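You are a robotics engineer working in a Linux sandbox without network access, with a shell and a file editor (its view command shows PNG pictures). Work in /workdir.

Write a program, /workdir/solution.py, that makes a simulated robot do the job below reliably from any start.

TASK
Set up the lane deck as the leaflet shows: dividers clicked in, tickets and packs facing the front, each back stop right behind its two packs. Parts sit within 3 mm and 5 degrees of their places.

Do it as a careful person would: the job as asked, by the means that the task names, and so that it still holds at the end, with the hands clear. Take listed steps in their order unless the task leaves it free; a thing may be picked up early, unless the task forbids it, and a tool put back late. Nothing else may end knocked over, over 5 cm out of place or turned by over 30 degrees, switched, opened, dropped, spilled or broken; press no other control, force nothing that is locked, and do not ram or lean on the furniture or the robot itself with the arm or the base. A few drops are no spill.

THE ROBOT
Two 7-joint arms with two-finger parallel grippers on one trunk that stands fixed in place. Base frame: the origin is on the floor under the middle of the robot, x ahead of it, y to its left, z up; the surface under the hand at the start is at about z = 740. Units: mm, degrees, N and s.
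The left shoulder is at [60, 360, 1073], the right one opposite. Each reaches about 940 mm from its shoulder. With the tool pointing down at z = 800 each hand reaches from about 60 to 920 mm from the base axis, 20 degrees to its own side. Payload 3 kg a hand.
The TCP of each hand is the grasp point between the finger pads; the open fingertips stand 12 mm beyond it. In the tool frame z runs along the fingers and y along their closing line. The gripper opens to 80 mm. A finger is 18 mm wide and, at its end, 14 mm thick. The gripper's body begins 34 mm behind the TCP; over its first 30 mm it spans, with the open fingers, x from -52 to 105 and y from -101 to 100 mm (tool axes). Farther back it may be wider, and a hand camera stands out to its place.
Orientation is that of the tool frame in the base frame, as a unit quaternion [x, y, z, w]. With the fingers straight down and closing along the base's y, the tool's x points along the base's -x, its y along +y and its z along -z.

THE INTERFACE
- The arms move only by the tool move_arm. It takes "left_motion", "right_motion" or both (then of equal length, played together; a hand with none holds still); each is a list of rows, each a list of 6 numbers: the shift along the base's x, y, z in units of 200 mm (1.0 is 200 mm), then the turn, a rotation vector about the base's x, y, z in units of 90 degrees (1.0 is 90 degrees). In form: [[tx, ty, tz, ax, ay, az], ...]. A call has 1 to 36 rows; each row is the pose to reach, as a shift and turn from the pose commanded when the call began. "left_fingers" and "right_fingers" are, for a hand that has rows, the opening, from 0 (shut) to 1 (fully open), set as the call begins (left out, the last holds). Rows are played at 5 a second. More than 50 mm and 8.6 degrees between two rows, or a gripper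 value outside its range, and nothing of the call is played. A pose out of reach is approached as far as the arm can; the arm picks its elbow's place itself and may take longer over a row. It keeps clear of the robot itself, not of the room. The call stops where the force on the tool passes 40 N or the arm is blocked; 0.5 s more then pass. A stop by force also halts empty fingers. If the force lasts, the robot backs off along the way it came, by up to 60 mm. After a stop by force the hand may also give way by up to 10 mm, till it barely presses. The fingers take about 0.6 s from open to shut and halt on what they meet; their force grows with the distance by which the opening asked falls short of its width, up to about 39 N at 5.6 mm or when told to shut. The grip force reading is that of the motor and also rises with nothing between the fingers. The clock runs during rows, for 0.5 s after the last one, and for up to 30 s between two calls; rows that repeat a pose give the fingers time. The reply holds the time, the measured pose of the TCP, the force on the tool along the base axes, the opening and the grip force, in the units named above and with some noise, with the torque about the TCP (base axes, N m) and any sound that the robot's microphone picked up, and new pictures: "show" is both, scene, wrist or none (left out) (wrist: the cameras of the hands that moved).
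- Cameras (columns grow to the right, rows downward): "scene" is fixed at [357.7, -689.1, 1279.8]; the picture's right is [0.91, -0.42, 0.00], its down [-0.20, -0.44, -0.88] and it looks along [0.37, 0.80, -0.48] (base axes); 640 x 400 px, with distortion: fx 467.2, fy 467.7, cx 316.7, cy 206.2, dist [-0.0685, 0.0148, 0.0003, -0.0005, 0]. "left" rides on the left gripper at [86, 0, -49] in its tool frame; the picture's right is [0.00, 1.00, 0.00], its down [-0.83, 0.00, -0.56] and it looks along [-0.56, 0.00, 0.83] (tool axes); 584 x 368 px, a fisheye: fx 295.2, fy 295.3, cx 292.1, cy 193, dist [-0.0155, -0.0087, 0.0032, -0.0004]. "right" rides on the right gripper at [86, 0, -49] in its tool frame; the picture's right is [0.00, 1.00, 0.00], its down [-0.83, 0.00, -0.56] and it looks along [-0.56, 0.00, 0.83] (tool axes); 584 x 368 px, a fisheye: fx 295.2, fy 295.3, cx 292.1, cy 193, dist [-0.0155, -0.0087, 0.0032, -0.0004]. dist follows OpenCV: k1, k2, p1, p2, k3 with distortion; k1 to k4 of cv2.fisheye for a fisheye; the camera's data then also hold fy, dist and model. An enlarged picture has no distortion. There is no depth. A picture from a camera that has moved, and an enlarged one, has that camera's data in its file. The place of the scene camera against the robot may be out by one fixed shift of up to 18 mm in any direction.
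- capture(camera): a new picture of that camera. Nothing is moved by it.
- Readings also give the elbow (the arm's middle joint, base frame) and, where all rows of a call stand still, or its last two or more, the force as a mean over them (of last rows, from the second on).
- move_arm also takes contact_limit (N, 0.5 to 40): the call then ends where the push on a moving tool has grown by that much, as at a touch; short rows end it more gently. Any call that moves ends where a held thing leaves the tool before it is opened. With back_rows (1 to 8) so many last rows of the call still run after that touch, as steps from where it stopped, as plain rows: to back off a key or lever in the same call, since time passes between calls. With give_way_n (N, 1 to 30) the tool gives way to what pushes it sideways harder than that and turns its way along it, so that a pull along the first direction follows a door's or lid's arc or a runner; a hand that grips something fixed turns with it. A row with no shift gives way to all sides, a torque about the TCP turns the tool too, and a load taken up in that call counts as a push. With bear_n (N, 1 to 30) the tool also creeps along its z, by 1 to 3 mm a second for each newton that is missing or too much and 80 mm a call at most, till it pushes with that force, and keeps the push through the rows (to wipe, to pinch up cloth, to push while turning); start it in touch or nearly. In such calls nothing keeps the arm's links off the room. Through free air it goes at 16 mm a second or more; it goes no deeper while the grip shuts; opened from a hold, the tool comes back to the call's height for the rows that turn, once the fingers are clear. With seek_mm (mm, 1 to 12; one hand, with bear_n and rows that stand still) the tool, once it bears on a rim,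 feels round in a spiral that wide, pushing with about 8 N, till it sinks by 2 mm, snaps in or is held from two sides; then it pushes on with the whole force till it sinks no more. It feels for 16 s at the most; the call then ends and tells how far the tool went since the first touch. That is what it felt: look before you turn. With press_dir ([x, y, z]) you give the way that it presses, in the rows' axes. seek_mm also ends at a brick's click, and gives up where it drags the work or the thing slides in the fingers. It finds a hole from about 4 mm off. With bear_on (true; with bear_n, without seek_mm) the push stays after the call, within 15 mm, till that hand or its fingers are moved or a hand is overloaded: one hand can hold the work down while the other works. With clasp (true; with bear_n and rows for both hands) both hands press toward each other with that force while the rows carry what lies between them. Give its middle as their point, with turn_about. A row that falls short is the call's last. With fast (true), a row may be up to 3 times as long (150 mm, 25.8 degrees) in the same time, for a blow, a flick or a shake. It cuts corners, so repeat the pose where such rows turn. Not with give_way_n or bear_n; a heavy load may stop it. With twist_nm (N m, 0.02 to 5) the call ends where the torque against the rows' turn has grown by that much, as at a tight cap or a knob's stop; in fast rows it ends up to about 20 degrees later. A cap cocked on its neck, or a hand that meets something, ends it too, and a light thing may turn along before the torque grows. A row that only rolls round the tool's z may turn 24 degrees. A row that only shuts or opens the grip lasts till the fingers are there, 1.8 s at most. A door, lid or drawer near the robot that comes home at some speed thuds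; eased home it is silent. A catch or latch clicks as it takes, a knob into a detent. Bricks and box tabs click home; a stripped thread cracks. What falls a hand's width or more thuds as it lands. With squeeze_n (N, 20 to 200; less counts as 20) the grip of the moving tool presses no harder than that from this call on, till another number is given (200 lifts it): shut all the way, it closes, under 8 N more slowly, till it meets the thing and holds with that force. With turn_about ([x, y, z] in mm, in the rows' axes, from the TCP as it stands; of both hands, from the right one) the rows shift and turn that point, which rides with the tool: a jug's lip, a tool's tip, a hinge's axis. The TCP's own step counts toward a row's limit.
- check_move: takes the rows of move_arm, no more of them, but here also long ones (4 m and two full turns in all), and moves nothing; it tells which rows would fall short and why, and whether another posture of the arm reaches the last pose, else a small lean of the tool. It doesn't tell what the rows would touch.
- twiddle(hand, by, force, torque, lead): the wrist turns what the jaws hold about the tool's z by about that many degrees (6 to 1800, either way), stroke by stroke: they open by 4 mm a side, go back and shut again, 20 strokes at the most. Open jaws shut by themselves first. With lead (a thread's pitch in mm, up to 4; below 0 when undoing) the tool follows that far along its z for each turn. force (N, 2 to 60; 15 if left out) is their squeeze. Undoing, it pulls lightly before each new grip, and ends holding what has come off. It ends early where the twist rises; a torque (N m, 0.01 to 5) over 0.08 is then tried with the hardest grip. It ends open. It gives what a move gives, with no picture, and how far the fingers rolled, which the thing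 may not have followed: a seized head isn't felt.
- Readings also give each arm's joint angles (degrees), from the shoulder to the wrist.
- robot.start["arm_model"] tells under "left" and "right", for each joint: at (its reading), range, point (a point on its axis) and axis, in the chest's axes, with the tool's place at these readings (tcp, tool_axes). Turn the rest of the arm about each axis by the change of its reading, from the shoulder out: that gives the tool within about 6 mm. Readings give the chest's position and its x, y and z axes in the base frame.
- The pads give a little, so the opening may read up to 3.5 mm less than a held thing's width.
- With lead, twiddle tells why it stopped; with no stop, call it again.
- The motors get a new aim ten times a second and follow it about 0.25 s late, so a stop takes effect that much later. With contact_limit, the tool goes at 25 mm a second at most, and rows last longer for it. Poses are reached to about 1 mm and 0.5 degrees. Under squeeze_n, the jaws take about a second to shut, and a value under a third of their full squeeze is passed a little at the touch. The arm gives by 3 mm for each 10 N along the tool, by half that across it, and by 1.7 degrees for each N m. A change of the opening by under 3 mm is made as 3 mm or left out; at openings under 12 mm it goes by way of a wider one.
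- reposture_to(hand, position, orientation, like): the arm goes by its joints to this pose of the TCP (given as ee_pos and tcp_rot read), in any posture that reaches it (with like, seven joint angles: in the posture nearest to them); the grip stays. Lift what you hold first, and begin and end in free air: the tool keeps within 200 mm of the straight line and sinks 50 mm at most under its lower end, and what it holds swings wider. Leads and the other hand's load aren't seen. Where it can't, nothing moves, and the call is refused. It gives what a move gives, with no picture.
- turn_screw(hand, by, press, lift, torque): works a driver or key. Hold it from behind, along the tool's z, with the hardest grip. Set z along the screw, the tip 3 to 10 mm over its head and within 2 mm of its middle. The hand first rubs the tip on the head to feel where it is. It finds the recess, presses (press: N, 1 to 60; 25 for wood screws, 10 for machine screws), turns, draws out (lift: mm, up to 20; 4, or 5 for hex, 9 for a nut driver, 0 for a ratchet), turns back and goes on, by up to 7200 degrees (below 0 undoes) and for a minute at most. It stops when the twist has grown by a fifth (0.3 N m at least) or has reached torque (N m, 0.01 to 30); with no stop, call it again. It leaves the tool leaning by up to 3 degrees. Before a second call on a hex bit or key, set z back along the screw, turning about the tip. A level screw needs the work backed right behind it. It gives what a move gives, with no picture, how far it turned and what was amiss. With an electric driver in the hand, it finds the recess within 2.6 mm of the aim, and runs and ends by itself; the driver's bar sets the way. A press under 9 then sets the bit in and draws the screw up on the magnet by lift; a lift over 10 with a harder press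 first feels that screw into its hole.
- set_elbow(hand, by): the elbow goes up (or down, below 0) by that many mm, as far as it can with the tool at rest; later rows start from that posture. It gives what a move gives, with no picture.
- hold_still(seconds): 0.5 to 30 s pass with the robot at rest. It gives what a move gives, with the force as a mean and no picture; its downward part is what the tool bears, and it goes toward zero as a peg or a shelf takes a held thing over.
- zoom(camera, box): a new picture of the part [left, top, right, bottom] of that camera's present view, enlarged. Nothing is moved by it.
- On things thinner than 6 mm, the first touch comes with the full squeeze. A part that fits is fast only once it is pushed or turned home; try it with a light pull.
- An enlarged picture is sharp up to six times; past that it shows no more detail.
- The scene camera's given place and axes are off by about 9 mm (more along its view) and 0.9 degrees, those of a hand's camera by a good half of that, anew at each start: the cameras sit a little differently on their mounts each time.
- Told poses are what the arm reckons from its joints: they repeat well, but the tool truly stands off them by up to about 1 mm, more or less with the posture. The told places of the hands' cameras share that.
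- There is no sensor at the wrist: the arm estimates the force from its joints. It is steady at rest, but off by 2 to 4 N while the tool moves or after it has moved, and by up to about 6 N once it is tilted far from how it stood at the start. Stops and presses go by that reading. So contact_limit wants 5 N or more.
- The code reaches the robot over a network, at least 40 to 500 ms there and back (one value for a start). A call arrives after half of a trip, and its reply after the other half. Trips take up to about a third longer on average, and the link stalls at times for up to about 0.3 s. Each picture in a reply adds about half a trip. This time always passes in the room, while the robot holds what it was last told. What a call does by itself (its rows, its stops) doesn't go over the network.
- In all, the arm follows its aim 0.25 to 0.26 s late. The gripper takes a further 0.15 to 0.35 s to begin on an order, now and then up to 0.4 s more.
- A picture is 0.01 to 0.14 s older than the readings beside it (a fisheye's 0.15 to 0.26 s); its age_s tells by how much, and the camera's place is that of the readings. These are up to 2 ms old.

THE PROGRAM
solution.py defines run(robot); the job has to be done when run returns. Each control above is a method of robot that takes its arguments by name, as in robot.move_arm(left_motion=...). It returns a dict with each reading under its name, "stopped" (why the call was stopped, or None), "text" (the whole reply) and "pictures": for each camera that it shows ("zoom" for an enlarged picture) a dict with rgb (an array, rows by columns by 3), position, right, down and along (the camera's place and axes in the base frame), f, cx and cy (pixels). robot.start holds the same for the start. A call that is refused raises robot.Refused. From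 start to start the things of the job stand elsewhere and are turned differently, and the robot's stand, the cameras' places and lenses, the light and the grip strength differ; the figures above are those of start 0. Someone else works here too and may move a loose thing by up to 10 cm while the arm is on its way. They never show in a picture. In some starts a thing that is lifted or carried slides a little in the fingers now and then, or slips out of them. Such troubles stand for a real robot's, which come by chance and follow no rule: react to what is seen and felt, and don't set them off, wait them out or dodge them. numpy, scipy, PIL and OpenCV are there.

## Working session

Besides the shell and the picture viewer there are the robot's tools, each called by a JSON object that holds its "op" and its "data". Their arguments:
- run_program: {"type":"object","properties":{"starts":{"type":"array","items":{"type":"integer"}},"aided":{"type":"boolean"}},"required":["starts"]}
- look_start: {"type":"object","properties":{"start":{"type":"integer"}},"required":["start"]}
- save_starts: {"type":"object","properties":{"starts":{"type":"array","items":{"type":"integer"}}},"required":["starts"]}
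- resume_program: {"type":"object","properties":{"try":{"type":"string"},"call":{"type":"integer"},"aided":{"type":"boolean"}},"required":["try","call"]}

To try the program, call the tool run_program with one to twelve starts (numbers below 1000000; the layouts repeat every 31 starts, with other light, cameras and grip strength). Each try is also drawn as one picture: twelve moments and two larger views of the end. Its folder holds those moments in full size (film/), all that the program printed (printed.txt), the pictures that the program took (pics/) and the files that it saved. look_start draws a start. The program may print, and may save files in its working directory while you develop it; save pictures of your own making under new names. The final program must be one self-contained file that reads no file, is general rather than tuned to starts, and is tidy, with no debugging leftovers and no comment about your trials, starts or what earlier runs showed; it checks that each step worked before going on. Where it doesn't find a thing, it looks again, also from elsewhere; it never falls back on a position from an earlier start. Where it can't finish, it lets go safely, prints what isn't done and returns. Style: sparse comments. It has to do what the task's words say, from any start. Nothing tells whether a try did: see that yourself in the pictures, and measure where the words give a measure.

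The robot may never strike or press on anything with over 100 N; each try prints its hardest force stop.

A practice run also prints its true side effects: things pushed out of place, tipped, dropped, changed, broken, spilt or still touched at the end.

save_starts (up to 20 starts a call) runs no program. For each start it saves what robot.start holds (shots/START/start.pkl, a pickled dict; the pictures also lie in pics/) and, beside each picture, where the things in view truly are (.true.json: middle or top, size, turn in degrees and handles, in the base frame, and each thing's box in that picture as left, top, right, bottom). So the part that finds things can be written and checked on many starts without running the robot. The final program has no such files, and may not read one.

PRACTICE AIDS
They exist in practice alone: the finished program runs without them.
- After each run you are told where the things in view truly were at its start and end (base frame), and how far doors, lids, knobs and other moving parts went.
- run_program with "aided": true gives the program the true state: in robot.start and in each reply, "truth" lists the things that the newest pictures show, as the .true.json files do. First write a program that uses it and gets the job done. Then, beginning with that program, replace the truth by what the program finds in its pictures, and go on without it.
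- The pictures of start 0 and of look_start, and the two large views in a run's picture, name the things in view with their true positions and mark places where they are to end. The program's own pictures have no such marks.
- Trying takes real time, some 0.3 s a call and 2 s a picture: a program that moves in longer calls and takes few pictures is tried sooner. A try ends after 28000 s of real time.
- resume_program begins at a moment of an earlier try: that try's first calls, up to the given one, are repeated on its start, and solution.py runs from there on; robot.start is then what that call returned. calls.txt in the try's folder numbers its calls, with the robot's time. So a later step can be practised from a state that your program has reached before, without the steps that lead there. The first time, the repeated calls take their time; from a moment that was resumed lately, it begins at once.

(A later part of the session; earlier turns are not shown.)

```bash
cd /workdir && cat src/b3_search.py src/c_hand.py
```

```text
# ---------------------------------------------------------------- searching

LEVEL = (12.0, 12.0, 0.01, 0.01, 0.01, 12.0)
FREE = (12.0, 12.0, 12.0, 15.0, 15.0, 15.0)
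# Ways in which a thing may have come to lean in its place.
KNOCKS = ([turn(x=angle) for angle in (-30, -15, 0, 15, 30)]
          + [shift(-angle / 2.5, 0, abs(angle) / 5) @ turn(y=angle) for angle in (-36, -24, -12, 12, 24, 36)]
          + [shift(0, y, 10) @ turn(x=angle) for y, angle in ((0, 0), (0, -15), (15, 15), (30, 30), (15, -15))])


def distances(mask):
    return cv2.distanceTransform(np.uint8(~mask), cv2.DIST_L2, 3)


def opened(mask, reach):
    """A mask without its thin strokes."""
    return distances(distances(~mask) > reach) <= reach


def best_views(thing, views):
    """The views that show a thing, without the distant ones."""
    views = sorted((view for view in views if view.shows(thing.corners()).mean() > 0.5),
                   key=lambda view: -view.scale(thing.middle))
    return views[:3] + [view for view in views[3:] if view.scale(thing.middle) > 0.8 * views[0].scale(thing.middle)]


def patches(view, thing, scale):
    """Where a thing's tint shows, with the prints on it filled in."""
    mask = view.mask(thing.tint) > 0
    return mask | ~opened(~mask, thing.kind.bridge * scale) if thing.kind.bridge else mask


def filled(thing, views, solids):
    """The share of a thing's body that shows its tint; a stop need only be pale."""
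    points, shown = carry(thing.pose, thing.kind.probes + thing.kind.shape.middle), []
    for view in views:
        mask = view.mask("pale") if thing.kind is STOP else patches(view, thing, view.scale(thing.middle))
        shown += list(view.sample(np.float32(mask), points)[view.shows(points) & ~view.hidden(points, solids)])
    return sum(shown) / max(len(shown), 4 + 4 * len(views))


def print_match(thing, views, solids):
    """How well the white prints lie where they should, from -1 to 1."""
    kind, total, weights = thing.kind, 0.0, 0.0
    x, z = np.mgrid[-18:18.1:2.0, 0.2 * kind.height:0.82 * kind.height:2.0].reshape(2, -1)
    for view in views if kind.prints else ():
        facing = unit(carry(inv(thing.pose), view.pose[:3, 3]) - kind.shape.middle)[1]
        y = np.sign(facing) * abs(kind.prints[0][0])
        points = carry(thing.pose, np.c_[x, np.full(len(x), y), z])
        seen = view.shows(points) & ~view.hidden(points, solids)
        due = np.any([(side == y) & (x >= a) & (x <= b) & (z >= c) & (z <= d) for side, a, b, c, d in kind.prints], 0)
        plain = view.sample(np.float32(opened(view.mask(thing.colour) > 0, 0.9 * view.scale(thing.middle))), points)
        weight = max(abs(facing) - 0.25, 0.0) ** 2 * min(view.scale(thing.middle), 1.5) * seen / len(x)
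        total += weight @ (2 * np.abs(plain - due) - 1)
        weights += weight.sum()
    return total / max(weights, 0.05)


def fit_any_way(thing, views, freedom, reaches, solids, pivot=None):
    """As fit, for that half turn of the thing which these views and the earlier ones speak for."""
    fits = [fit(flip, views, freedom, reaches, solids, pivot) for flip in thing.flips()]
    standing = 0.0 if pivot is not None else 0.1 if thing.kind is PACK else 0.3
    odds = np.add(thing.odds, [support + print_match(flip, views, solids) + standing * flip.upright
                               for flip, support in fits])
    best = odds.argmax()
    thing, support = fits[best]
    thing.odds = np.maximum(odds - odds[best], -0.6)[np.arange(4) ^ best]
    return thing, support


def best_fit(fitter, guesses, *args):
    """Fits the first guess, and the others too if it matches only in part."""
    thing, support = fitter(guesses[0], *args)
    if support > 0.85 or len(guesses) == 1:
        return thing, support
    other = max((fitter(guess, *args) for guess in guesses[1:]), key=lambda entry: entry[1])
    return other if other[1] > support + 0.1 else (thing, support)


def overlap(one, other):
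    points = carry(inv(other.pose) @ one.pose, one.kind.probes + one.kind.shape.middle)
    return (other.kind.shape.depth(points) < 1.0).mean() > 0.2


def alike(one, other):
    turned = np.abs(np.diag(inv(one.pose) @ other.pose)).min() < np.cos(np.radians(5.0))
    return np.linalg.norm(one.middle - other.middle) < 3.5 and not turned


class Hull:
    """For each cell of a box of room, how well all views agree that a tint is there."""

    CELL = 4.0

    def __init__(self, views, low, high, leaflet):
        self.views, self.low, self.blind = views, np.array(low, float), [leaflet.solid]
        axes = [np.arange(a, b, self.CELL, dtype=np.float32) for a, b in zip(low, high)]
        cells = np.stack(np.meshgrid(*axes, indexing="ij"), -1)
        self.shape = cells.shape[:3]
        cells = cells.reshape(len(cells), -1, 3)
        self.maps = [np.where(view.shows(cells)[..., None], view.project(cells), -9).astype(np.float32)
                     for view in views]
        self.count = np.maximum(2.0, sum(uv[..., 0] > 0 for uv in self.maps))

    def agreement(self, sort, known):
        total = 0.0
        for view, uv in zip(self.views, self.maps):
            scale = view.scale(view.pose[:3, 3] + view.pose[:3, 2] * (TABLE_Z - view.pose[2, 3]) / view.pose[2, 2])
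            image = np.clip(1.0 - distances(patches(view, sort, scale)) / (3.0 * scale), -2.0, 1.0).astype(np.float32)
            for other in ("blue", *LANES):
                image[(view.mask(other) > 0) & (image < -0.3)] = -0.3
            for solid in [thing.solid for thing in known] + view.hands + self.blind * (sort.kind is STOP):
                image[view.paint(solid)] = 0.0
            total = total + cv2.remap(image, uv, None, cv2.INTER_LINEAR)
        return (total / self.count).reshape(self.shape).astype(np.float32)

    def guesses(self, sort, known, floor, most):
        """Poses that lie within the tint: resting on the floor, or any at all if floor is None."""
        kind, volume = sort.kind, self.agreement(sort, known)
        if floor is None:
            turns = [turn(z=yaw) @ turn(x=roll) @ turn(y=pitch) for roll in range(0, 180, 15)
                     for yaw in range(0, 180, 12) for pitch in range(0, 180, 30)]
        else:
            turns = [turn(z=yaw) @ turn(x=roll) for roll in kind.rests for yaw in range(0, 180, 5)]
        margin = int(np.linalg.norm(kind.probes, axis=1).max() / self.CELL) + 2
        padded = np.pad(volume, margin, constant_values=-1.0)
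        padded[:, :, margin - 1] = padded[:, :, margin]
        strides = np.array(padded.strides) // padded.itemsize
        cells = np.argwhere(volume > max(0.25, np.partition(volume.ravel(), -4000)[-4000] if floor is None else 0))
        found = []
        for T in turns:
            pose, some = T @ shift(*-kind.shape.middle), cells
            if floor is not None:
                pose = sort.moved(pose).lowered(floor).pose
                some = cells[cells[:, 2] == round((carry(pose, kind.shape.middle)[2] - self.low[2]) / self.CELL)]
            steps = np.rint(carry(T, kind.probes) / self.CELL).astype(int) @ strides
            score = padded.ravel()[((some + margin) @ strides)[:, None] + steps].mean(1)
            found += [(score[i], self.low + some[i] * self.CELL, T, pose)
                      for i in np.argsort(-score)[:3 if floor is None else 40]]
        chosen = []
        for score, middle, T, pose in sorted(found, key=lambda entry: -entry[0]):
            if score < 0.15 or len(chosen) == most:
                break
            if all(np.linalg.norm(middle - at) > (50 if kind is RACK else 14) or np.abs(np.diag(T.T @ U)).min() < 0.94 for at, U, _ in chosen):
                chosen.append((middle, T, sort.moved(shift(*middle * [1, 1, floor is None]) @ pose)))
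        return [thing for _, _, thing in chosen]

    def seek(self, sort, known, fixed, wanted, floors, hints=()):
        """Finds up to the wanted number of things of a sort besides the known ones; fixed solids may hide them.

        floors: heights that they may rest on, or None for any pose. hints: where they may be leaning.
        """
        found, sunk = [], 7.5 if sort.kind is PACK else 11.0
        while len(found) < wanted:
            solids = [thing.solid for thing in known + found] + fixed
            guesses = [(guess, FREE if floor is None else LEVEL) for floor in floors for guess in
                       self.guesses(sort, known + found, floor, 20 if floor is None else 4 + 3 * (wanted - len(found)))]
            guesses += [(sort.moved(hint.pose @ lean), FREE) for hint in hints for lean in KNOCKS]
            tried = []
            for guess, freedom in guesses:
                views = best_views(guess, self.views)
                fitter = fit_any_way if sort.kind is PACK or sort.kind is DIVIDER and freedom is FREE else fit
                thing, support = fitter(guess, views, freedom, (8, 5, 3), solids)
                support *= filled(thing, views, solids)
                if support > 0.3 and clearance(thing.solid, solids + [TABLE]) > -sunk and not (
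                        freedom is FREE and any(way is LEVEL and alike(thing, other) for _, other, _, way in tried)):
                    tried.append((support + 0.08 * (freedom is LEVEL), thing, views, freedom))
            before = len(found)
            for rating, thing, views, freedom in sorted(tried, key=lambda entry: -entry[0]):
                if len(found) < wanted and not any(overlap(thing, other) for other in known + found):
                    if len(found) == before or rating > 0.7:
                        found.append(fit_any_way(thing, views, freedom, (4, 2), solids)[0])
            if len(found) == before:
                break
        return found


# ---------------------------------------------------------------- hands

UPPER_ARM, LOWER_ARM, ELBOW_KINK, WRIST_OFFSET, WRIST_BACK = 326.6, 392.8, 12.1, 88.0, 207.0
FOREARM = Shape(box((-55, 55), (-55, 55), (-55, 400)), step=25.0)


def forearm(wrist, elbow):
    along = unit(elbow - wrist)
    return FOREARM, frame(wrist, along, unit(np.cross(along, [0.1, 1, 0])))


class Posture:
    """How an arm stands at a tool pose, with its elbow up.

    spare: how far it stays short of its full stretch. swivel, bend, roll: the wrist's three joints,
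    the last from the middle of its range. margin: the least leeway in any of these.
    """

    def __init__(self, shoulder, T):
        z, flange = T[:3, 2], carry(T, [0, 0, -WRIST_BACK])
        way = flange - shoulder
        self.spare = UPPER_ARM + LOWER_ARM - np.hypot(np.linalg.norm(way - way @ z * z) - WRIST_OFFSET, way @ z)
        out = unit(way - way @ z * z)
        for _ in range(3):
            way = flange - WRIST_OFFSET * out - shoulder
            span, side = np.linalg.norm(way), unit(np.cross(Z, way))
            dip = np.arccos(np.clip((span ** 2 + LOWER_ARM ** 2 - UPPER_ARM ** 2) / (2 * span * LOWER_ARM), -1, 1))
            line, along = (np.cos(a) * way / span + np.sin(a) * np.cross(side, way / span)
                           for a in (dip, dip + np.radians(ELBOW_KINK)))
            out = unit(along - along @ z * z)
        self.forearm = forearm(flange, shoulder + way - LOWER_ARM * line)
        hinge = np.cross(out, z)
        self.swivel = heading([hinge @ side, np.cross(side, hinge) @ along])
        self.bend = np.degrees(np.arccos(along @ z))
        self.roll = wrap(heading([-T[:3, 0] @ out, -T[:3, 0] @ hinge]) + 45.0 * np.sign(shoulder[1]))
        self.margin = min(self.spare - 10.0, 158.0 - abs(self.roll), 2.0 * (self.bend - 10.0), 125.0 - abs(self.swivel))


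class Hand:
    """One arm with its gripper and camera. held: what it holds, with its pose in the tool frame."""

    def __init__(self, robot, side):
        self.robot, self.side = robot, side
        self.sign = 1.0 if side == "left" else -1.0
        self.snapped = False
        self.read(robot.start)
        self.optics = robot.start["pictures"][side]
        self.mount = inv(self.pose) @ told_pose(self.optics)
        self.skew = np.zeros(6)
        self.shoulder = np.add(robot.start["chest position"], robot.start["arm_model"][side]["point"][0])
        self.home = tool((410, 470 * self.sign, 1050), -30 * self.sign)
        self.other = self.held = self.width = None

    def read(self, reply):
        self.reply = reply
        self.pose = shift(*reply[self.side + "_ee_pos"])
        self.pose[:3, :3] = Rotation.from_quat(reply[self.side + "_tcp_rot"]).as_matrix()
        self.gap, self.joints = reply[self.side + "_finger_gap"], reply[self.side + "_joint angles"]
        self.force = reply[self.side + "_contact_force"]
        self.snapped |= "snap" in str(reply.get("heard"))

    @property
    def load(self):
        return self.held and self.held.moved(self.pose @ self.held.pose)

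    @property
    def grip(self):
        return Grip(inv(self.held.pose), self.width)

    @property
    def solid(self):
        return gripper(round(self.gap)), self.pose

    @property
    def arm(self):
        return [self.solid, forearm(carry(self.pose, [0, 0, -WRIST_BACK]), np.array(self.reply[self.side + "_elbow"]))]

    def posture(self, T):
        return Posture(self.shoulder, T)

    def spare(self, T):
        return self.posture(T).spare

    def strain(self, *poses):
        """A penalty for poses near the arm's limits or far on the other arm's side; infinite beyond the limits."""
        across = max(0.0, -self.sign * poses[0][1, 3] - 170.0) / 20.0
        return across + max(max(0.0, 15.0 - arm.margin) / 8.0 + (abs(arm.roll) / 130.0) ** 3 if arm.margin > 0 else np.inf
                            for arm in map(self.posture, poses))

    def path(self, start, goal, step):
        """Poses along a straight line; the tool turns the way round that the wrist allows."""
        a, b = (heading([T[1, 1] - T[0, 0], -T[1, 0] - T[0, 1]]) for T in (start, goal))
        b = wrap(b, a + self.posture(goal).roll - self.posture(start).roll)
        lean_a, lean_b = rotvec(start @ inv(tool(0 * X, a))), rotvec(goal @ inv(tool(0 * X, b)))
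        way = goal[:3, 3] - start[:3, 3]
        n = int(max(1, np.ceil(np.linalg.norm(way) / step),
                    np.ceil((abs(b - a) + np.linalg.norm(lean_b - lean_a)) / min(8.0, step / 3))))
        return [shift(*start[:3, 3] + s * way) @ turn(*lean_a + s * (lean_b - lean_a)) @ tool(0 * X, a + s * (b - a))
                for s in (np.r_[0.4 / n, np.arange(1, n) / n, 1 - 0.4 / n, 1.0] if n > 1 else [1.0])]

    def play(self, poses, opening=None, **options):
        """One call of move_arm; gives the reason why it stopped, if it did."""
        options[self.side + "_motion"] = [np.r_[(T[:3, 3] - self.pose[:3, 3]) / 200.0,
                                                rotvec(T @ inv(self.pose)) / 90.0].tolist() for T in poses]
        if opening is not None:
            options[self.side + "_fingers"] = float(np.clip(opening / 80.0, 0.0, 1.0))
        self.read(self.robot.move_arm(**options))
        if self.held and ("left the tool" in (self.reply["stopped"] or "") or not self.grips(self.width)):
            lost, self.held = self.load, None
            raise Trouble(f"the {lost} slipped out of the {self.side} hand", lost.middle)
        return self.reply["stopped"]

    def move(self, *goals, step=40.0, **options):
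        poses = []
        for goal in goals:
            poses += self.path(poses[-1] if poses else self.pose, goal, step) + [goal]
        while poses:
            n = 1
            while n < min(36, len(poses)) and apart(self.pose, poses[n])[1] < 130.0:
                n += 1
            stopped = self.play(poses[:n], **options)
            if stopped or apart(self.pose, poses[n - 1])[0] > 25.0:
                return stopped or "fell short"
            poses = poses[n:]
        return None

    def lift_elbow(self):
        """The elbow sags sideways as the arm moves about; raising it keeps the shoulder off its limits."""
        before = np.inf
        while 15.0 < abs(self.joints[2]) < before - 5.0:
            before = abs(self.joints[2])
            self.read(self.robot.set_elbow(hand=self.side, by=300))

    @property
    def wound(self):
        return abs(self.joints[2]) > 70.0 or abs(self.joints[4]) > 140.0 or self.joints[5] < 0.0

    def unwind(self):
        """Takes the hand up and home, with the arm in its usual posture."""
        self.move(at_height(self.pose, max(self.pose[2, 3], TABLE_Z + 270.0)), step=28.0)
        if self.pose[2, 3] > TABLE_Z + 230.0:
            self.read(self.robot.reposture_to(hand=self.side, position=self.home[:3, 3].tolist(),
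                                              orientation=Rotation.from_matrix(self.home[:3, :3]).as_quat().tolist(),
                                              like=self.robot.start[self.side + "_joint angles"]))

    def creep(self, *goals, limit=8.0):
        """A slow move that ends at a touch; gives by how much it stayed short."""
        self.move(*goals, step=5.0, contact_limit=limit)
        return apart(self.pose, goals[-1])[0]

    def grips(self, width):
        return max(1.0, width - 4.5) < self.gap < width + 3.0

    def open(self, opening):
        self.held = None
        for _ in range(3):
            if abs(self.gap - opening) > 2.0:
                self.play([self.pose] * 3, opening=opening, squeeze_n=200)

    def shut(self, squeeze):
        """Gives False if a stop by force halted the fingers."""
        if self.play([self.pose] * 6, opening=0.0, squeeze_n=squeeze):
            return False
        for _ in range(3):
            before = self.gap
            self.play([self.pose])
            if before - self.gap < 0.4:
                break
        return True

    def viewpoint(self, target, distance, yaw, slant):
        """Tool pose whose camera faces the target, slant degrees off the vertical."""
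        along = (tool((0, 0, 0), 0.0) @ self.mount)[:3, 2]
        T = tool((0, 0, 0), yaw, np.degrees(np.arctan2(along[0], -along[2])) - slant)
        camera = T @ self.mount
        return shift(*(np.asarray(target) - distance * camera[:3, 2] - camera[:3, 3])) @ T

    def look(self, points=None):
        """A whole picture, or an enlarged one that takes in the given points."""
        if points is None:
            picture = self.robot.capture(camera=self.side)["pictures"][self.side]
        else:
            height, width = self.optics["rgb"].shape[:2]
            uv = lens(self.optics, carry(inv(self.pose @ self.mount @ twist(self.skew)), points))
            low = np.clip(uv.min(0) - 6, 0, [width - 40, height - 40])
            high = np.clip(uv.max(0) + 6, low + 40, [width, height])
            picture = self.robot.zoom(camera=self.side, box=[int(v) for v in (*low, *high)])["pictures"]["zoom"]
        return View(picture, self, [self.solid, self.other.solid])
```

```bash
cd /workdir && cat src/d_grips.py src/e_bench.py
```

```text
# ---------------------------------------------------------------- grips

class Grip:
    """A tool pose in a thing's frame, the width between the pads, and a penalty for awkwardness."""

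    def __init__(self, pose, width, cost=0.0):
        self.pose, self.width, self.cost = pose, width, cost
        self.release = min(80, max(15, width + 7))
        self.openings = sorted({min(80, width + 28), min(80, width + 16), self.release}, reverse=True)


def grips(*rows):
    """Rows: closing line, width, where the fingers enter, their way in, depth, leans, penalty. All are mirrored."""
    found = {}
    for closing, width, entry, way, depth, leans, cost in rows:
        for mirror, sign, side, lean in product(box((1, -1), (1, -1), (1,)), (1, -1), (1, -1), leans):
            way_in = carry(turn(*(side * lean * closing)), way * mirror)
            T = frame(entry * mirror + depth * way_in, way_in, sign * closing)
            found[tuple(T.round(2).ravel())] = Grip(T, width, cost + lean / 12.0)
    return sorted(found.values(), key=lambda grip: grip.cost)


LEANS = (0, 15, 30)
GRIPS = {
    DIVIDER: grips((Y, 3, (0, 0, 52), -Z, 11, LEANS, 0), (Y, 3, (26, 0, 52), -Z, 11, LEANS, 2),
                   (Y, 3, (58, 0, 26), -X, 11, LEANS, 4), (Z, 52, (28, 0, 26), Y, 0, LEANS, 3),
                   (Z, 52, (0, 0, 26), Y, 0, LEANS, 6)),
    FENCE: grips((Y, 4, (0, 0, 40), -Z, 9, LEANS, 0), (Y, 4, (18, 0, 40), -Z, 9, LEANS, 2),
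                 (Y, 4, (36, 0, 20), -X, 9, LEANS, 4), (Y, 4, (0, 0, 0), Z, 9, LEANS, 4),
                 (Z, 40, (22, 0, 20), Y, 0, LEANS, 3), (Z, 40, (0, 0, 20), Y, 0, LEANS, 6),
                 (X, 72, (0, 0, 12), Y, 0, LEANS, 5), (X, 72, (0, 0, 28), Y, 0, LEANS, 6)),
    STOP: grips((Y, 3, (0, 0, 84), -Z, 2.5, LEANS, 0), (X, 46, (0, 0, 84), -Z, 11, (10, 20, 28, 35), 3),
                (Y, 3, (23, 0, 45), -X, 9, LEANS, 4), (Y, 3, (0, 0, 0), Z, 12, LEANS, 4),
                (X, 46, (0, 0, 24), Y, 0, LEANS, 3), (X, 46, (0, 0, 42), Y, 0, LEANS, 5),
                (X, 46, (0, 0, 60), Y, 0, LEANS, 6)),
    PACK: grips((Y, 26, (0, 0, 56), -Z, 9, LEANS, 0), (Y, 26, (16, 0, 56), -Z, 9, LEANS, 2),
                (X, 72, (0, 0, 56), -Z, 12, (*LEANS, 45), 4), (Y, 26, (36, 0, 28), -X, 9, LEANS, 4),
                (Y, 26, (0, 0, 0), Z, 9, LEANS, 4), (Z, 56, (14, -13, 28), Y, 10, LEANS, 3),
                (X, 72, (0, -13, 22), Y, 10, LEANS, 5), (Z, 56, (36, 0, 28), -X, 9, LEANS, 6),
                (Y, 26, (0, 0, 56), -Z, -2, LEANS, 7), (X, 72, (0, 0, 56), -Z, -2, LEANS, 8),
                (X, 72, (0, 0, 0), Z, -2, LEANS, 8), (Y, 26, (36, 0, 28), -X, -2, LEANS, 8),
                (Z, 56, (36, 0, 28), -X, -2, LEANS, 8))}
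PAD = np.mgrid[-8.5:9, 0:1, -6.5:TIP].reshape(3, -1).T
BACK_OFF = 70.0


def lowest(solid):
    return carry(solid[1], solid[0].corners)[:, 2].min()


def highest(solid):
    return carry(solid[1], solid[0].corners)[:, 2].max()


def stands(kind, grip):
    """Whether a thing held so can be set down upright on the table."""
    return 0 in kind.rests and grip.pose[2, 2] < -0.65 and lowest((gripper(grip.release), grip.pose)) > 4.0


def room_between(giving, taking):
    """The least room between two hands on one thing, from the one's coming to the other's leaving."""
    if giving.pose[:3, 2] @ taking.pose[:3, 2] > 0.35:
        return 0.0
    one, other = gripper(giving.release), gripper(taking.openings[1])
    room = 10.0
    for a, b in ((0, 0), (0, -20), (-20, 0), (0, -45), (-45, 0)):
        if room > 0:
            room = clearance((one, giving.pose @ shift(z=a)), [(other, taking.pose @ shift(z=b))], room)
    return room


def meeting(giver, giving, taking):
    """The penalty, and the pose of a thing, for two grips on it to form a V in front of the robot."""
    left, right = (giving.pose, taking.pose)[::int(giver.sign)]
    across = unit((right - left)[:3, 2])
    up = 0.02 * left[:3, 0] - (left + right)[:3, 2]
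    vee = inv(frame((left + right)[:3, 3] / 2, unit(up - up @ across * across), across))
    options = []
    for yaw in (0, -20, 20, -40, 40):
        pose = shift(490, 0, 840) @ turn(z=yaw) @ vee
        options.append((abs(yaw) / 40 + sum(hand.strain(pose @ grip.pose, shift(z=60) @ pose @ grip.pose @ shift(z=-100))
                                            for hand, grip in ((giver, giving), (giver.other, taking))), pose))
    return min(options, key=lambda entry: entry[0])


# ---------------------------------------------------------------- the bench

def lane_places(kind, x, z):
    return [Thing(kind, "white" if kind is STOP else colour, shift(x, y, z) @ turn(z=-90))
            for colour, y in reversed(LANES.items())]


# The leaflet's steps; poses in the deck's frame.
STEPS = [[Thing(DIVIDER, "blue", shift(0, y, -10)) for y in GROOVES], lane_places(FENCE, FENCE_X, -10),
         lane_places(PACK, PACK_X[0], 0), lane_places(PACK, PACK_X[1], 0), lane_places(STOP, STOP_X, -10)]
PLACES = [place for step in STEPS for place in step]
SORTS = list({(place.kind, place.colour): place for place in PLACES}.values())
# The wall, and the other kit with its leaflet.
KEEP_OUT = [(Shape(points, step=150.0), np.eye(4)) for points in (
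    box((1075, 1100), (-800, 1200), (740, 1600)), box((300, 1075), (640, 1200), (740, 820)),
    box((760, 1075), (620, 1200), (740, 1020)))]
TIGHT = (1.5, 1.5, 0.01, 0.01, 0.01, 1.5)
NEAR = (3.0, 3.0, 0.01, 0.01, 0.01, 3.0)
SLIDES = (0, -12, 12, -24, 24, -36, 36)


class Bench:
    """What is known to be where."""

    def __init__(self):
        self.deck = self.rack = self.leaflet = None
        self.things = []

    def solids(self, without=None, form="bulk"):
        things = [thing for thing in (*self.things, self.rack, self.leaflet) if thing and thing is not without]
        return [getattr(thing, form) for thing in things] + [(DECK, self.deck)] * (self.deck is not None)

    def screens(self, without=None):
        """What may hide a thing from a camera."""
        return self.solids(without, "solid")

    def target(self, place):
        return place.moved(self.deck @ place.pose)

    def stock(self, sort):
        return [thing for thing in self.things if (thing.kind, thing.colour) == (sort.kind, sort.colour)]

    def missing(self, sort):
        return sum((place.kind, place.colour) == (sort.kind, sort.colour) for place in PLACES) - len(self.stock(sort))

    def offset(self, thing, place):
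        """A thing's shift from a place along the deck's axes, and its turn from it."""
        target = self.target(place)
        angle = min(apart(way.pose, target.pose)[1] for way in thing.ways())
        return (thing.middle - target.middle) @ self.deck[:3, :3], angle

    def seated(self, place):
        return any(thing.place is place for thing in self.things)

    def blocked(self, landing):
        return clearance(landing.bulk, [thing.solid for thing in self.things if not thing.place]) < -1.0

    def racked(self):
        return [thing for thing in self.things if self.rack and thing.upright
                and RACK.shape.depth(carry(inv(self.rack.pose) @ thing.pose, [(0, 0, 2)]))[0] < 0]

    def rides(self, thing):
        x, y, z = carry(inv(self.deck), thing.middle)
        return abs(x) < 75 and abs(y) < 136 and z > 0

    def move_deck(self, pose):
        for thing in filter(self.rides, self.things):
            thing.pose = pose @ inv(self.deck) @ thing.pose
        self.deck = pose

    def track_deck(self, views, covers=(), spans=(0, 20)):
        """Brings the deck's pose up to date, and the views into line with it."""
        anchors = [thing.place for thing in self.things if thing.place in STEPS[0]]
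        for span in spans:
            guess = self.deck
            if span:
                screens = [*covers, *(thing.solid for thing in self.things)] * (span < 40)
                guess = spot(views, guess, RIMS, (span, span), np.linspace(-span, span, 11) / 5, screens)[0]
            riders = [thing.moved(guess @ inv(self.deck) @ thing.pose if self.rides(thing) else thing.pose).solid
                      for thing in self.things if thing.place not in anchors]
            pose, share = register(views, guess, (3.0, 2.0, 1.2), [*covers, *riders], anchors)
            if share > 0.55:
                return self.move_deck(pose)
            for view in views:
                view.nudge = np.zeros(6)
        raise Trouble("the deck does not show where it was", self.deck[:3, 3])

    def find_leaflet(self, views):
        guess = spot(views, shift(870, -150, TABLE_Z) @ turn(z=-90), LEAFLET_EDGE, (260, 130), np.arange(-24, 25, 2))[0]
        self.leaflet = fit(Thing(LEAFLET, None, guess), views, LEVEL, (14, 8, 4))[0]

    def match(self, thing, views, freedom=TIGHT, reaches=(6, 4, 2), slides=(0,), fitter=fit):
        """A thing as the views show it, if they show it about where it is thought to be."""
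        screens = self.screens(thing)
        guesses = [thing.moved(thing.pose @ shift(x)) for x in slides]
        if thing.kind is STOP and thing.upright:
            guesses += [thing.moved(thing.stood().pose @ turn(x=lean)) for lean in (0, -2, 2, -4, 4)]
        seen, support = best_fit(fitter, guesses, views, freedom, reaches, screens)
        body = filled(seen, views, screens)
        least = 0.35 if thing.kind is PACK and body > 0.7 else 0.5
        return seen if support > least and body > 0.3 else None

    def confirm(self, thing, *args):
        seen = self.match(thing, *args)
        if seen:
            thing.pose, thing.odds = seen.pose, seen.odds
        return bool(seen)

    def borne_out(self, thing, views):
        screens = self.screens(thing)
        views = best_views(thing, [view for view in views if len(outline(view, thing, screens)) > 20])
        if thing.clicked or len(views) < 2 or not thing.place and self.confirm(thing, views, LEVEL):
            return True
        return sum(bool(self.match(thing, [view])) for view in views) >= (1 if thing.place else 0.6 * len(views))

    def find_rack(self, hull):
        def parts(rack):
            return [Thing(FENCE if x < 0 else STOP, None, rack.pose @ shift(x, y, z)) for x, y, z in RACK_SLOTS]

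        tried, before = [], self.rack
        for guess in hull.guesses(Thing(RACK, "wood", None), self.things, TABLE_Z, 5) + [before] * bool(before):
            for rack in guess.flips()[:2]:
                views = best_views(rack, hull.views)
                for reaches in ((16,), (10,), (5, 3)):
                    rack, support = fit(rack, views, LEVEL, reaches, [part.solid for part in parts(rack)])
                hint = sum(filled(Thing(FENCE, colour, part.pose), views, ())
                           for part in parts(rack)[:3] for colour in LANES)
                if support > 0.5:
                    tried.append((support + hint + 0.3 * bool(before and apart(rack.pose, before.pose)[1] < 60),
                                  rack, views))
        if tried:
            _, self.rack, views = max(tried, key=lambda entry: entry[0])
            slots = [part for part in parts(self.rack) if not any(overlap(part, thing) for thing in self.things)]
            for slot in slots:
                screens = self.screens() + [part.solid for part in slots if part is not slot]
                options = []
                for sort in SORTS:
                    if sort.kind is slot.kind and self.missing(sort) > 0:
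                        thing, support = fit(sort.moved(slot.pose), views, TIGHT, (3, 2), screens)
                        options.append((support * filled(thing, views, screens), thing))
                support, thing = max(options, key=lambda entry: entry[0], default=(0.0, None))
                if support > (0.5 if slot.kind is STOP else 0.25):
                    self.things.append(fit_any_way(thing, views, TIGHT, (4, 2), screens)[0])

    def take_stock(self, views, low, high, leaning):
        """Forgets the things that the views don't bear out, and seeks all that are missing."""
        gone = []
        for thing in list(self.things):
            if np.all((low < thing.middle[:2]) & (thing.middle[:2] < high)) and not self.borne_out(thing, views):
                self.things.remove(thing)
                gone.append(thing)
        for thing in map(self.target, PLACES if leaning else ()):
            if self.missing(thing) > 0 and not any(overlap(thing, other) for other in self.things):
                there = self.confirm(thing, views, TIGHT, (6, 4, 2), (0,), fit_any_way)
                (self.things if there else gone).append(thing)
        hull = Hull(views, (*low, TABLE_Z + 2), (*high, TABLE_Z + 125), self.leaflet)
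        if any(self.missing(sort) for sort in SORTS if sort.kind in (FENCE, STOP)):
            self.find_rack(hull)
        floors = (TABLE_Z, TABLE_Z + RACK.height, self.deck[2, 3], None) if leaning else (TABLE_Z,)
        for sort in SORTS:
            fixed = [solid for solid in self.screens() if solid[0] in (DECK, RACK.shape, LEAFLET.shape)]
            hints = [thing for thing in gone if (thing.kind, thing.colour) == (sort.kind, sort.colour)]
            self.things += hull.seek(sort, self.things, fixed, self.missing(sort), floors, hints)

    def room(self, T, opening, solids, held=None, enough=30.0):
        room = clearance((gripper(round(opening)), T), solids, enough)
        return clearance((held.kind.bulk, T @ held.pose), solids, room) if held else room

    def surroundings(self, thing):
        """The solids that a thing may lie on, and those that stand round it."""
        beneath, around = [TABLE], list(KEEP_OUT)
        for solid, exact in zip(self.solids(thing), self.screens(thing)):
            if np.linalg.norm(solid[1][:3, 3] - thing.middle) < solid[0].radius + 300.0:
                solid = exact if thing.pose[2, 2] < 0.99 else solid
                (beneath if highest(solid) < thing.middle[2] + 3.0 else around).append(solid)
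        return beneath, around

    def reach_for(self, thing, grip):
        """The tool pose that takes a resting thing, and the grip that results.

        The closing line is made level if it nearly is, and the fingertips stay out of what lies beneath.
        """
        T = thing.stood().pose @ grip.pose
        if abs(T[2, 1]) < 0.18:
            closing = unit(T[:3, 1] * [1, 1, 0])
            T = frame(T[:3, 3], unit(np.cross(T[:3, 0], closing)), closing)
        back, beneath = 0.0, self.surroundings(thing)[0]
        for _ in range(0 if thing.upright else 3):
            back += clearance((gripper(grip.release), T @ shift(z=-back)), beneath, 0.0) / T[2, 2]
        taken = grip.pose @ shift(z=-back)
        covered = (thing.kind.bulk.depth(carry(taken, PAD)) < -0.75).sum()
        return T @ shift(z=-back), Grip(taken, grip.width, grip.cost + (40.0 / covered if covered > 6 else 50.0))

    def pick_cost(self, hand, thing, T, grip):
        """The penalty for taking a thing at this tool pose, and the widest opening that has room."""
        cost = hand.strain(T, T @ shift(z=-BACK_OFF), shift(z=45) @ T) + grip.cost
        beneath, around = self.surroundings(thing)
        if cost < 50 and self.room(T, max(0, grip.width - 3), around, enough=1.0) > 0.0:
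            for number, opening in enumerate(grip.openings):
                room = self.room(T, opening, around, enough=8.0)
                if room > 1.0 and self.room(T, opening, beneath, enough=0.0) > -1.5:
                    for U in (T @ shift(z=-25), T @ shift(z=-BACK_OFF), shift(z=45) @ T):
                        room = self.room(U, opening, around, enough=room)
                    if room > (3.0 if opening > grip.release else 1.0):
                        return cost + 0.5 * number + (8.0 - room) / 3.0, opening
        return np.inf, None

    def slides(self, thing):
        """The level shifts that a thing has room for, each with whether it then still lies on its support."""
        beneath, around = self.surroundings(thing)
        under = [solid for solid in beneath[1:] if clearance(thing.bulk, [solid]) < 2.5]
        around += [solid for solid in beneath[1:] if highest(solid) > lowest(thing.bulk) + 6.0]
        behind_rail = self.rides(thing) and carry(inv(self.deck), thing.middle)[0] > -55.0
        around += [(RAIL, self.deck @ shift(z=14))] * bool(behind_rail)
        leeway = min(clearance(thing.bulk, around) - 1.0, 0.0)
        for way in (turn(z=heading(self.deck[:, 0]) + angle)[:3, 0] for angle in range(0, 360, 30)):
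            for length in range(5, 141, 5):
                moved = thing.moved(shift(*length * way) @ thing.pose)
                if clearance(moved.bulk, around) < leeway or moved.middle[0] < 400.0:
                    break
                foot = [[*moved.middle[:2], lowest(thing.bulk) - 6.0]]
                if length % 25 == 0:
                    yield length * way, not under or any(s.depth(carry(inv(T), foot))[0] < -4.0 for s, T in under)

    def put_cost(self, hand, thing, grip):
        """The penalty for setting a thing down at its pose with this grip."""
        T = thing.pose @ grip.pose
        cost = hand.strain(T, shift(z=75) @ T) if T[2, 2] < -0.65 else np.inf
        if cost < np.inf:
            solids = self.solids() + KEEP_OUT + [TABLE]
            if min(self.room(U, grip.release, solids, enough=2.0)
                   for U in (T, shift(z=20) @ T, T @ shift(z=-25))) < 0.4:
                return np.inf
        return cost
```

```bash
cd /workdir && sed -n 1,340p src/f_job.py
```

```text
# ---------------------------------------------------------------- the job

# Yaw, slant and distance of the left hand's views; the right hand's are mirrored.
DECK_VIEWS = ((-90, 34, 290), (-135, 40, 300), (45, 34, 290), (0, 50, 260), (0, 15, 300))
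ROUND_VIEWS = ((0, 18, 400), (-45, 42, 420), (-95, 36, 400))
CLOSE_VIEWS = ((40, 35, 300), (-15, 12, 300), (-20, 45, 300), (-80, 40, 300), (-140, 30, 300))
IN_HAND = (6.0, 0.35, 6.0, 0.35, 8.0, 0.25)
HIGH, LOW = 68.0, 9.0
ROOM, VIEW_SLACK, PUSH_ROOM, LANE_PLAY = 20.0, 70.0, 23.0, 2.3


class Job:
    def __init__(self, robot):
        self.robot, self.bench = robot, Bench()
        self.hands = left, right = Hand(robot, "left"), Hand(robot, "right")
        left.other, right.other = right, left
        self.shunned, self.tries, self.drawn = Counter(), Counter(), np.zeros(3)

    # ---- getting about

    def route(self, hand, goal, opening):
        """Waypoints to a goal that keep clear of everything known, or None."""
        bench, other = self.bench, hand.other
        solids, arm = bench.solids() + KEEP_OUT + [TABLE], other.arm + [other.load.bulk] if other.held else other.arm

        def leeway(T):
            posture = hand.posture(T)
            return np.array([bench.room(T, opening, solids, hand.held, ROOM),
                             bench.room(T, opening, arm, hand.held, ROOM + 15.0) - 15.0,
                             clearance(posture.forearm, arm + [bench.leaflet.solid], ROOM),
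                             min(posture.margin, 0.0) + ROOM])

        def free(start, end, least=ROOM):
            poses = hand.path(start, end, 24.0)
            return all(np.all(leeway(T) > least - 1.5) for T in poses[::4] + poses)

        def exits(T, least):
            ways = [0 * Z] + [length * unit(way) for length in (40, 90, 150, 230) for way in (
                Z, -T[:3, 2], Z - X, -X, hand.sign * Y, hand.sign * Y + Z, hand.sign * Y - X)]
            clear = (shift(*way) @ T for way in ways if leeway(shift(*way) @ T).min() > ROOM - 1.5)
            return [U for U in clear if free(T, U, least)]

        start = hand.pose
        first, last = leeway(start) - [0, 3, 6, 8], leeway(goal) - [0, 3, 6, 8]
        if last[0] < 0.5 or last[1:3].min() < (-15.0 if other.held else 5.0):
            return None
        if min(first[0], last[0]) >= ROOM and free(start, goal):
            return [goal]
        routes = [[a, b, goal] for a, b in product(exits(start, first), exits(goal, last))]
        routes.sort(key=lambda route: np.linalg.norm(np.diff([T[:3, 3] for T in [start] + route], axis=0), axis=1).sum())
        for a, b, _ in routes[:150] + routes[150::5]:
            if free(a, b):
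                return [T for T, end in ((a, start), (b, goal)) if apart(T, end)[0] > 1.0] + [goal]
        return None

    def travel(self, hand, goal, opening=None, slack=5.0):
        if max(apart(hand.pose, goal)) < 0.8 and (opening is None or abs(opening - hand.gap) < 2.0):
            return
        if hand.wound:
            hand.unwind()
        width = max(hand.gap, opening or 0.0)
        route = self.route(hand, goal, width)
        if not route and not hand.other.held and goal is not hand.home:
            self.retire(hand.other)
            route = self.route(hand, goal, width)
        if not route:
            raise Trouble(f"the {hand.side} hand finds no free way")
        hand.move(*route, step=28.0 if hand.held else 42.0, opening=opening)
        if hand.reply["stopped"]:
            raise Trouble(f"the {hand.side} hand met something on its way", hand.pose[:3, 3])
        if max(apart(hand.pose, goal)) > slack:
            near = hand.pose[:3, 3] if np.linalg.norm(hand.force) > 8.0 else None
            hand.unwind()
            raise Trouble(f"the {hand.side} hand did not get there", near)
        hand.lift_elbow()

    def retire(self, hand):
        if apart(hand.pose, hand.home)[0] > 20.0:
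            self.travel(hand, hand.home)

    def nearer(self, point):
        """The empty hand that is nearer to a point."""
        return min(self.hands, key=lambda hand: (bool(hand.held), np.linalg.norm(hand.shoulder - point)))

    def face(self, hand, thing, busy=(), sides=(-1, 1)):
        """Takes a camera to where it sees a side of a thing well (-1: its front).

        busy: the other hand's tool poses to come.
        """
        busy = [solid for T in busy for solid in ((gripper(round(hand.other.gap)), T), hand.other.posture(T).forearm)]
        screens = self.bench.screens(thing) + busy
        solids = self.bench.solids() + KEEP_OUT + [TABLE]
        points = carry(thing.pose, thing.kind.shape.point[::3])
        stations = product((240, 310, 370, 460), range(0, 360, 15), (25, 45, 60))
        rated = []
        for T in [hand.pose] + [hand.viewpoint(thing.middle, *station) for station in stations]:
            camera = T @ hand.mount
            sight = carry(inv(camera), thing.middle)
            aside = hand.sign * (T[1, 3] - thing.middle[1]) > 90.0 or not busy
            if aside and unit(sight)[2] > 0.95 and hand.posture(T).margin > 18.0:
                square = min(np.multiply(sides, unit(camera[:3, 3] - thing.middle) @ thing.pose[:3, 1]).max(), 0.7)
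                shown = 1.0 - hidden(camera[:3, 3], points, screens).mean()
                cost = max(sight[2], 4 * sight[2] - 1140) / 1500 + np.dot(apart(hand.pose, T), (1 / 4000, 1 / 1500))
                rated.append((shown * (0.4 + square) - cost, T))
        for _, T in sorted(rated, key=lambda entry: -entry[0]):
            if self.bench.room(T, 80, solids) > 25.0 and self.bench.room(T, 80, busy, enough=50.0) > 45.0 \
                    and clearance(hand.posture(T).forearm, busy) > 25.0 and (not busy or self.route(hand, T, 80)):
                return self.travel(hand, T, 80, VIEW_SLACK)
        return self.retire(hand)

    # ---- looking

    def tour(self, hand, target, stations, points=None):
        views = []
        for yaw, slant, distance in stations:
            T = hand.viewpoint(target, distance, yaw * hand.sign, slant)
            if not hand.held and hand.strain(T) < 3.0 and self.bench.room(T, 80, self.bench.solids() + KEEP_OUT) > 20.0:
                self.travel(hand, T, 80, VIEW_SLACK)
                views.append(hand.look(points))
        return views

    def begin(self, attempt):
        """Finds the deck and the leaflet, and works out how the cameras sit on their mounts."""
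        bench, views = self.bench, []
        for hand in self.hands:
            if attempt == 0:
                views.append(View(self.robot.start["pictures"][hand.side], hand, [hand.solid]))
            else:
                self.retire(hand.other)
                views += self.tour(hand, (640, 150 * (attempt % 3) * hand.sign, 760), ROUND_VIEWS[:2])
        bench.find_leaflet(views)
        level = shift(640, 0, TABLE_Z + DECK_HEIGHT)
        deck, match = max((spot([view], level, RIMS, (180, 260), range(-21, 22, 3), rises=(-12, 0, 12))
                           for view in views), key=lambda entry: entry[1], default=(level, 0.0))
        if match < 0.4:
            raise Trouble("the deck is not to be seen")
        bench.deck, views = at_height(deck, level[2, 3]), []
        for hand in self.hands:
            self.retire(hand.other)
            views += self.tour(hand, bench.deck[:3, 3], DECK_VIEWS,
                               carry(bench.deck, box((-95, 85), (-155, 155), (0,))))
        bench.deck = calibrate(views, bench.deck)
        self.survey()

    def survey(self, leaning=False):
        views = []
        for hand in self.hands:
            self.retire(hand.other)
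            views += self.tour(hand, (690, self.bench.deck[1, 3] + 260 * hand.sign, 760), ROUND_VIEWS)
        self.bench.track_deck(views, spans=(0, 20, 120))
        if not self.bench.things:
            self.bench.find_leaflet(views)
        self.bench.take_stock(views, (360, -600), (1010, 620), leaning)

    def search(self, point):
        """Looks round a point from all sides, and over the whole bench if anything is still missing."""
        hand, point = self.nearer(point), np.r_[point[:2], TABLE_Z + 30]
        self.retire(hand.other)
        views = self.tour(hand, point, CLOSE_VIEWS)
        if len(views) > 1:
            if np.linalg.norm(point - self.bench.deck[:3, 3]) < 150.0:
                self.bench.track_deck(views, spans=(0, 20, 120))
            self.bench.take_stock(views, point[:2] - 190, point[:2] + 190, leaning=True)
        if any(self.bench.missing(sort) for sort in SORTS):
            self.survey(leaning=True)

    def examine(self, thing):
        """Makes sure of where a loose thing is and which way round; gives the view of it."""
        hand = self.nearer(thing.middle)
        self.face(hand, thing)
        view = hand.look(thing.corners(20))
        if not self.bench.confirm(thing, [view], NEAR, (6, 4, 2), SLIDES, fit_any_way):
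            self.bench.things.remove(thing)
            raise Trouble(f"the {thing} is not where it was", thing.middle)
        return view

    def inspect(self, hand, views, turned=False):
        """Measures how a thing sits in the hand."""
        screens = self.bench.screens()
        slips = [shift(x) for x in SLIDES[:5]] + [turn(y=angle) for angle in (-15, 15, -30, 30, -45, 45, -60, 60)]
        guesses = [hand.held.moved(hand.pose @ slip @ hand.held.clamped().pose) for slip in slips + [shift(z=10)]]
        load, support = best_fit(fit_any_way if turned else fit, guesses, views, IN_HAND, (9, 6, 3, 1.5),
                                 screens, hand.pose)
        if support < 0.35:
            raise Trouble(f"the {load} does not show well in the hand")
        hand.held = load.moved(inv(hand.pose) @ load.pose)

    # ---- planning

    def landing(self, place):
        """Where a thing is let go; a rear pack is set down farther back, to leave room for a finger."""
        rear = place in STEPS[3]
        return place.moved(self.bench.deck @ shift(x=PUSH_ROOM * rear) @ place.pose)

    def place_cost(self, hand, grip, place):
        return min(self.bench.put_cost(hand, way, grip) for way in self.landing(place).ways())

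    def onward(self, hand, grip, place):
        """The penalty for what follows a grip, and the other hand's grip if the thing has to change hands."""
        cost = self.place_cost(hand, grip, place)
        if cost < np.inf:
            return cost, None
        if stands(place.kind, grip):
            return 10.0, None
        best = (40.0, None)
        for taking in GRIPS[place.kind]:
            cost = 12.0 + taking.cost + self.shunned[hand.other, taking]
            if cost < best[0] and taking.width < 30.0:
                cost += min(self.place_cost(hand.other, taking, place), 8.0 if stands(place.kind, taking) else 16.0)
                room = room_between(grip, taking) if cost < best[0] else 0.0
                if room > 3.0:
                    cost += (10.0 - room) / 2.0 + meeting(hand, grip, taking)[0]
                    best = min(best, (cost, taking), key=lambda entry: entry[0])
        return best

    def plan(self, thing, place=None):
        """The cheapest way to take a thing, for a place if one is given: penalty, hand and grip."""
        options = []
        for grip in GRIPS[thing.kind]:
            if (thing.pose @ grip.pose)[2, 2] < -0.65:
                T, taken = self.bench.reach_for(thing, grip)
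                options += [(hand.strain(T) + taken.cost + self.shunned[hand, grip], hand, grip, T, taken)
                            for hand in self.hands]
        best, tries = (np.inf, None, None), 0
        for least, hand, grip, T, taken in sorted(options, key=lambda entry: entry[0]):
            if least >= best[0] or tries > 24:
                break
            cost = self.bench.pick_cost(hand, thing, T, taken)[0] + self.shunned[hand, grip]
            if cost < best[0]:
                cost, tries = cost + (self.onward(hand, taken, place)[0] if place else 0.0), tries + 1
                best = min(best, (cost, hand, grip), key=lambda entry: entry[0])
        return best

    # ---- handling

    def take(self, hand, thing, grip):
        if not (hand.shut(20 if thing.kind is PACK else 200) and hand.grips(grip.width)):
            hand.open(grip.openings[1])
            return False
        hand.held, hand.width = thing.moved(inv(grip.pose)), grip.width
        return True

    def grasp(self, hand, thing, grip, side_view):
        bench = self.bench
        self.shunned[hand, grip] += 2
        T, taken = bench.reach_for(thing, grip)
        self.travel(hand, T @ shift(z=-BACK_OFF), bench.pick_cost(hand, thing, T, taken)[1])
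        # A stop seen edge on is hard to make out; the rack that it stands in is not.
        witness = bench.rack if thing.kind is STOP and thing in bench.racked() else thing
        view, before = hand.look(), witness.pose
        there = bench.confirm(witness, [view], NEAR, (5, 3, 2), SLIDES)
        if there and apart(before, witness.pose)[0] < 5.0:
            bench.confirm(thing, [view, side_view], NEAR, (4, 2))
        elif not there or witness is not thing:
            bench.things.remove(thing)
            raise Trouble(f"the {thing} is not where it was", thing.middle)
        T, taken = bench.reach_for(thing, grip)
        if hand.creep(T @ shift(z=-BACK_OFF + 15), T) > 3.5 or not self.take(hand, thing, taken):
            hand.move(T @ shift(z=-BACK_OFF), step=12.0)
            raise Trouble(f"the {hand.side} hand missed the {thing}", thing.middle)
        bench.things.remove(thing)

    def pick(self, thing, place):
        view = self.examine(thing)
        _, hand, grip = self.plan(thing, place)
        if not hand:
            self.drag(thing)
            raise Trouble(f"the {thing} first had to be drawn clear", thing.middle)
        self.grasp(hand, thing, grip, view)
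        hand.move(shift(z=15) @ hand.pose, step=5.0)
        hand.move(shift(z=30) @ hand.pose, step=12.0)
        return hand

    def drag_plan(self, thing):
        """How to draw a thing to where it can be gripped: a hand, its pose on the thing's top, and the shift."""
        bench = self.bench
        around, start = bench.surroundings(thing)[1], thing.pose
        line = thing.middle + np.outer(np.arange(0.0, 70.0, 0.5), Z)
        top = line[(thing.kind.bulk.depth(carry(inv(start), line)) < 0).sum()]
        touches = [tool(top, yaw, pitch) @ shift(z=-TIP - 9.0 * np.tan(np.radians(abs(pitch))))
                   for pitch in (0, 20, -20) for yaw in range(0, 360, 20)]
        touches = sorted(((hand.strain(T, shift(z=BACK_OFF) @ T) + 30.0 * (1.0 + T[2, 2]), hand, T) for T in touches
                          if min(bench.room(shift(z=z) @ T, 0, around) for z in (0, 30, BACK_OFF)) > 3.0
                          for hand in self.hands), key=lambda entry: entry[0])
        options = []
        for way, supported in list(bench.slides(thing)):
            for cost, hand, T in touches:
                if cost + hand.strain(shift(*way) @ T) < 10.0 \
                        and min(bench.room(shift(*way * share) @ T, 0, around) for share in (1.0, 0.7, 0.35)) > 3.0:
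                    thing.pose = shift(*way) @ start
                    cost += min(self.plan(thing)[0], 60.0) + np.linalg.norm(way) / 40.0 if supported else 40.0
                    thing.pose = start
                    options.append((cost + 10.0 * self.shunned[tuple(way.round())], hand, T, way))
                    break
        return min(options, key=lambda entry: entry[0], default=None)

    def drag(self, thing):
        """Presses the shut fingertips on a thing and draws it along."""
        plan = self.drag_plan(thing)
        if not plan:
            raise Trouble(f"no hand can get at the {thing}", thing.middle)
        _, hand, T, way = plan
        self.shunned[tuple(way.round())] += 1
        self.travel(hand, shift(z=BACK_OFF) @ T, 0)
        if hand.creep(shift(z=20) @ T, shift(z=-5) @ T, limit=6.0) < 12.0:
            start = shift(z=-2) @ hand.pose
            hand.move(start, shift(*way) @ start, step=5.0)
            thing.pose = shift(*way) @ thing.pose
        hand.move(shift(z=BACK_OFF) @ hand.pose, step=12.0)

    def rack_way(self):
        """How to slide the rack: nearer while parts in it are out of reach, and back once none is."""
        bench, parts = self.bench, self.bench.racked()
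        hand = self.nearer(bench.rack.middle)
        solids = [(DECK, bench.deck), bench.leaflet.solid] + [thing.bulk for thing in bench.things if thing not in parts]

        def spare(way):
            return min(max(hand.spare(shift(*way) @ part.pose @ grip.pose) for grip in GRIPS[part.kind] if grip.cost < 1.5)
                       for part in parts)

        def free(way):
            return all(clearance((RACK.shape, shift(*way * share) @ bench.rack.pose), solids) > 6.0 for share in (0.5, 1))

        if np.linalg.norm(self.drawn) > 12.0:
            shares = (1.0, 0.8, 0.6) if len(parts) == 1 else (1.0,)
            return next((way for way in np.outer(shares, -self.drawn) if spare(way) > 14.0 and free(way)), None)
        if spare(np.zeros(3)) > 14.0:
            return None
        toward = heading(hand.shoulder - bench.rack.middle)
        ways = [carry(turn(z=toward + angle), (length, 0, 0)) for length in range(20, 121, 10) for angle in (0, -25, 25, -50, 50)]
        return max(filter(free, ways), key=lambda way: min(spare(way), 25.0), default=None)

    def slide_rack(self, way):
        """Slides the rack over the table, holding it by the nearest part that stands in it."""
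        bench, hand = self.bench, self.nearer(self.bench.rack.middle)
        thing = min(bench.racked(), key=lambda part: np.linalg.norm(part.middle - hand.shoulder))
        view = self.examine(thing)
        cost, grip = min(((bench.pick_cost(hand, thing, thing.pose @ grip.pose, grip)[0]
```

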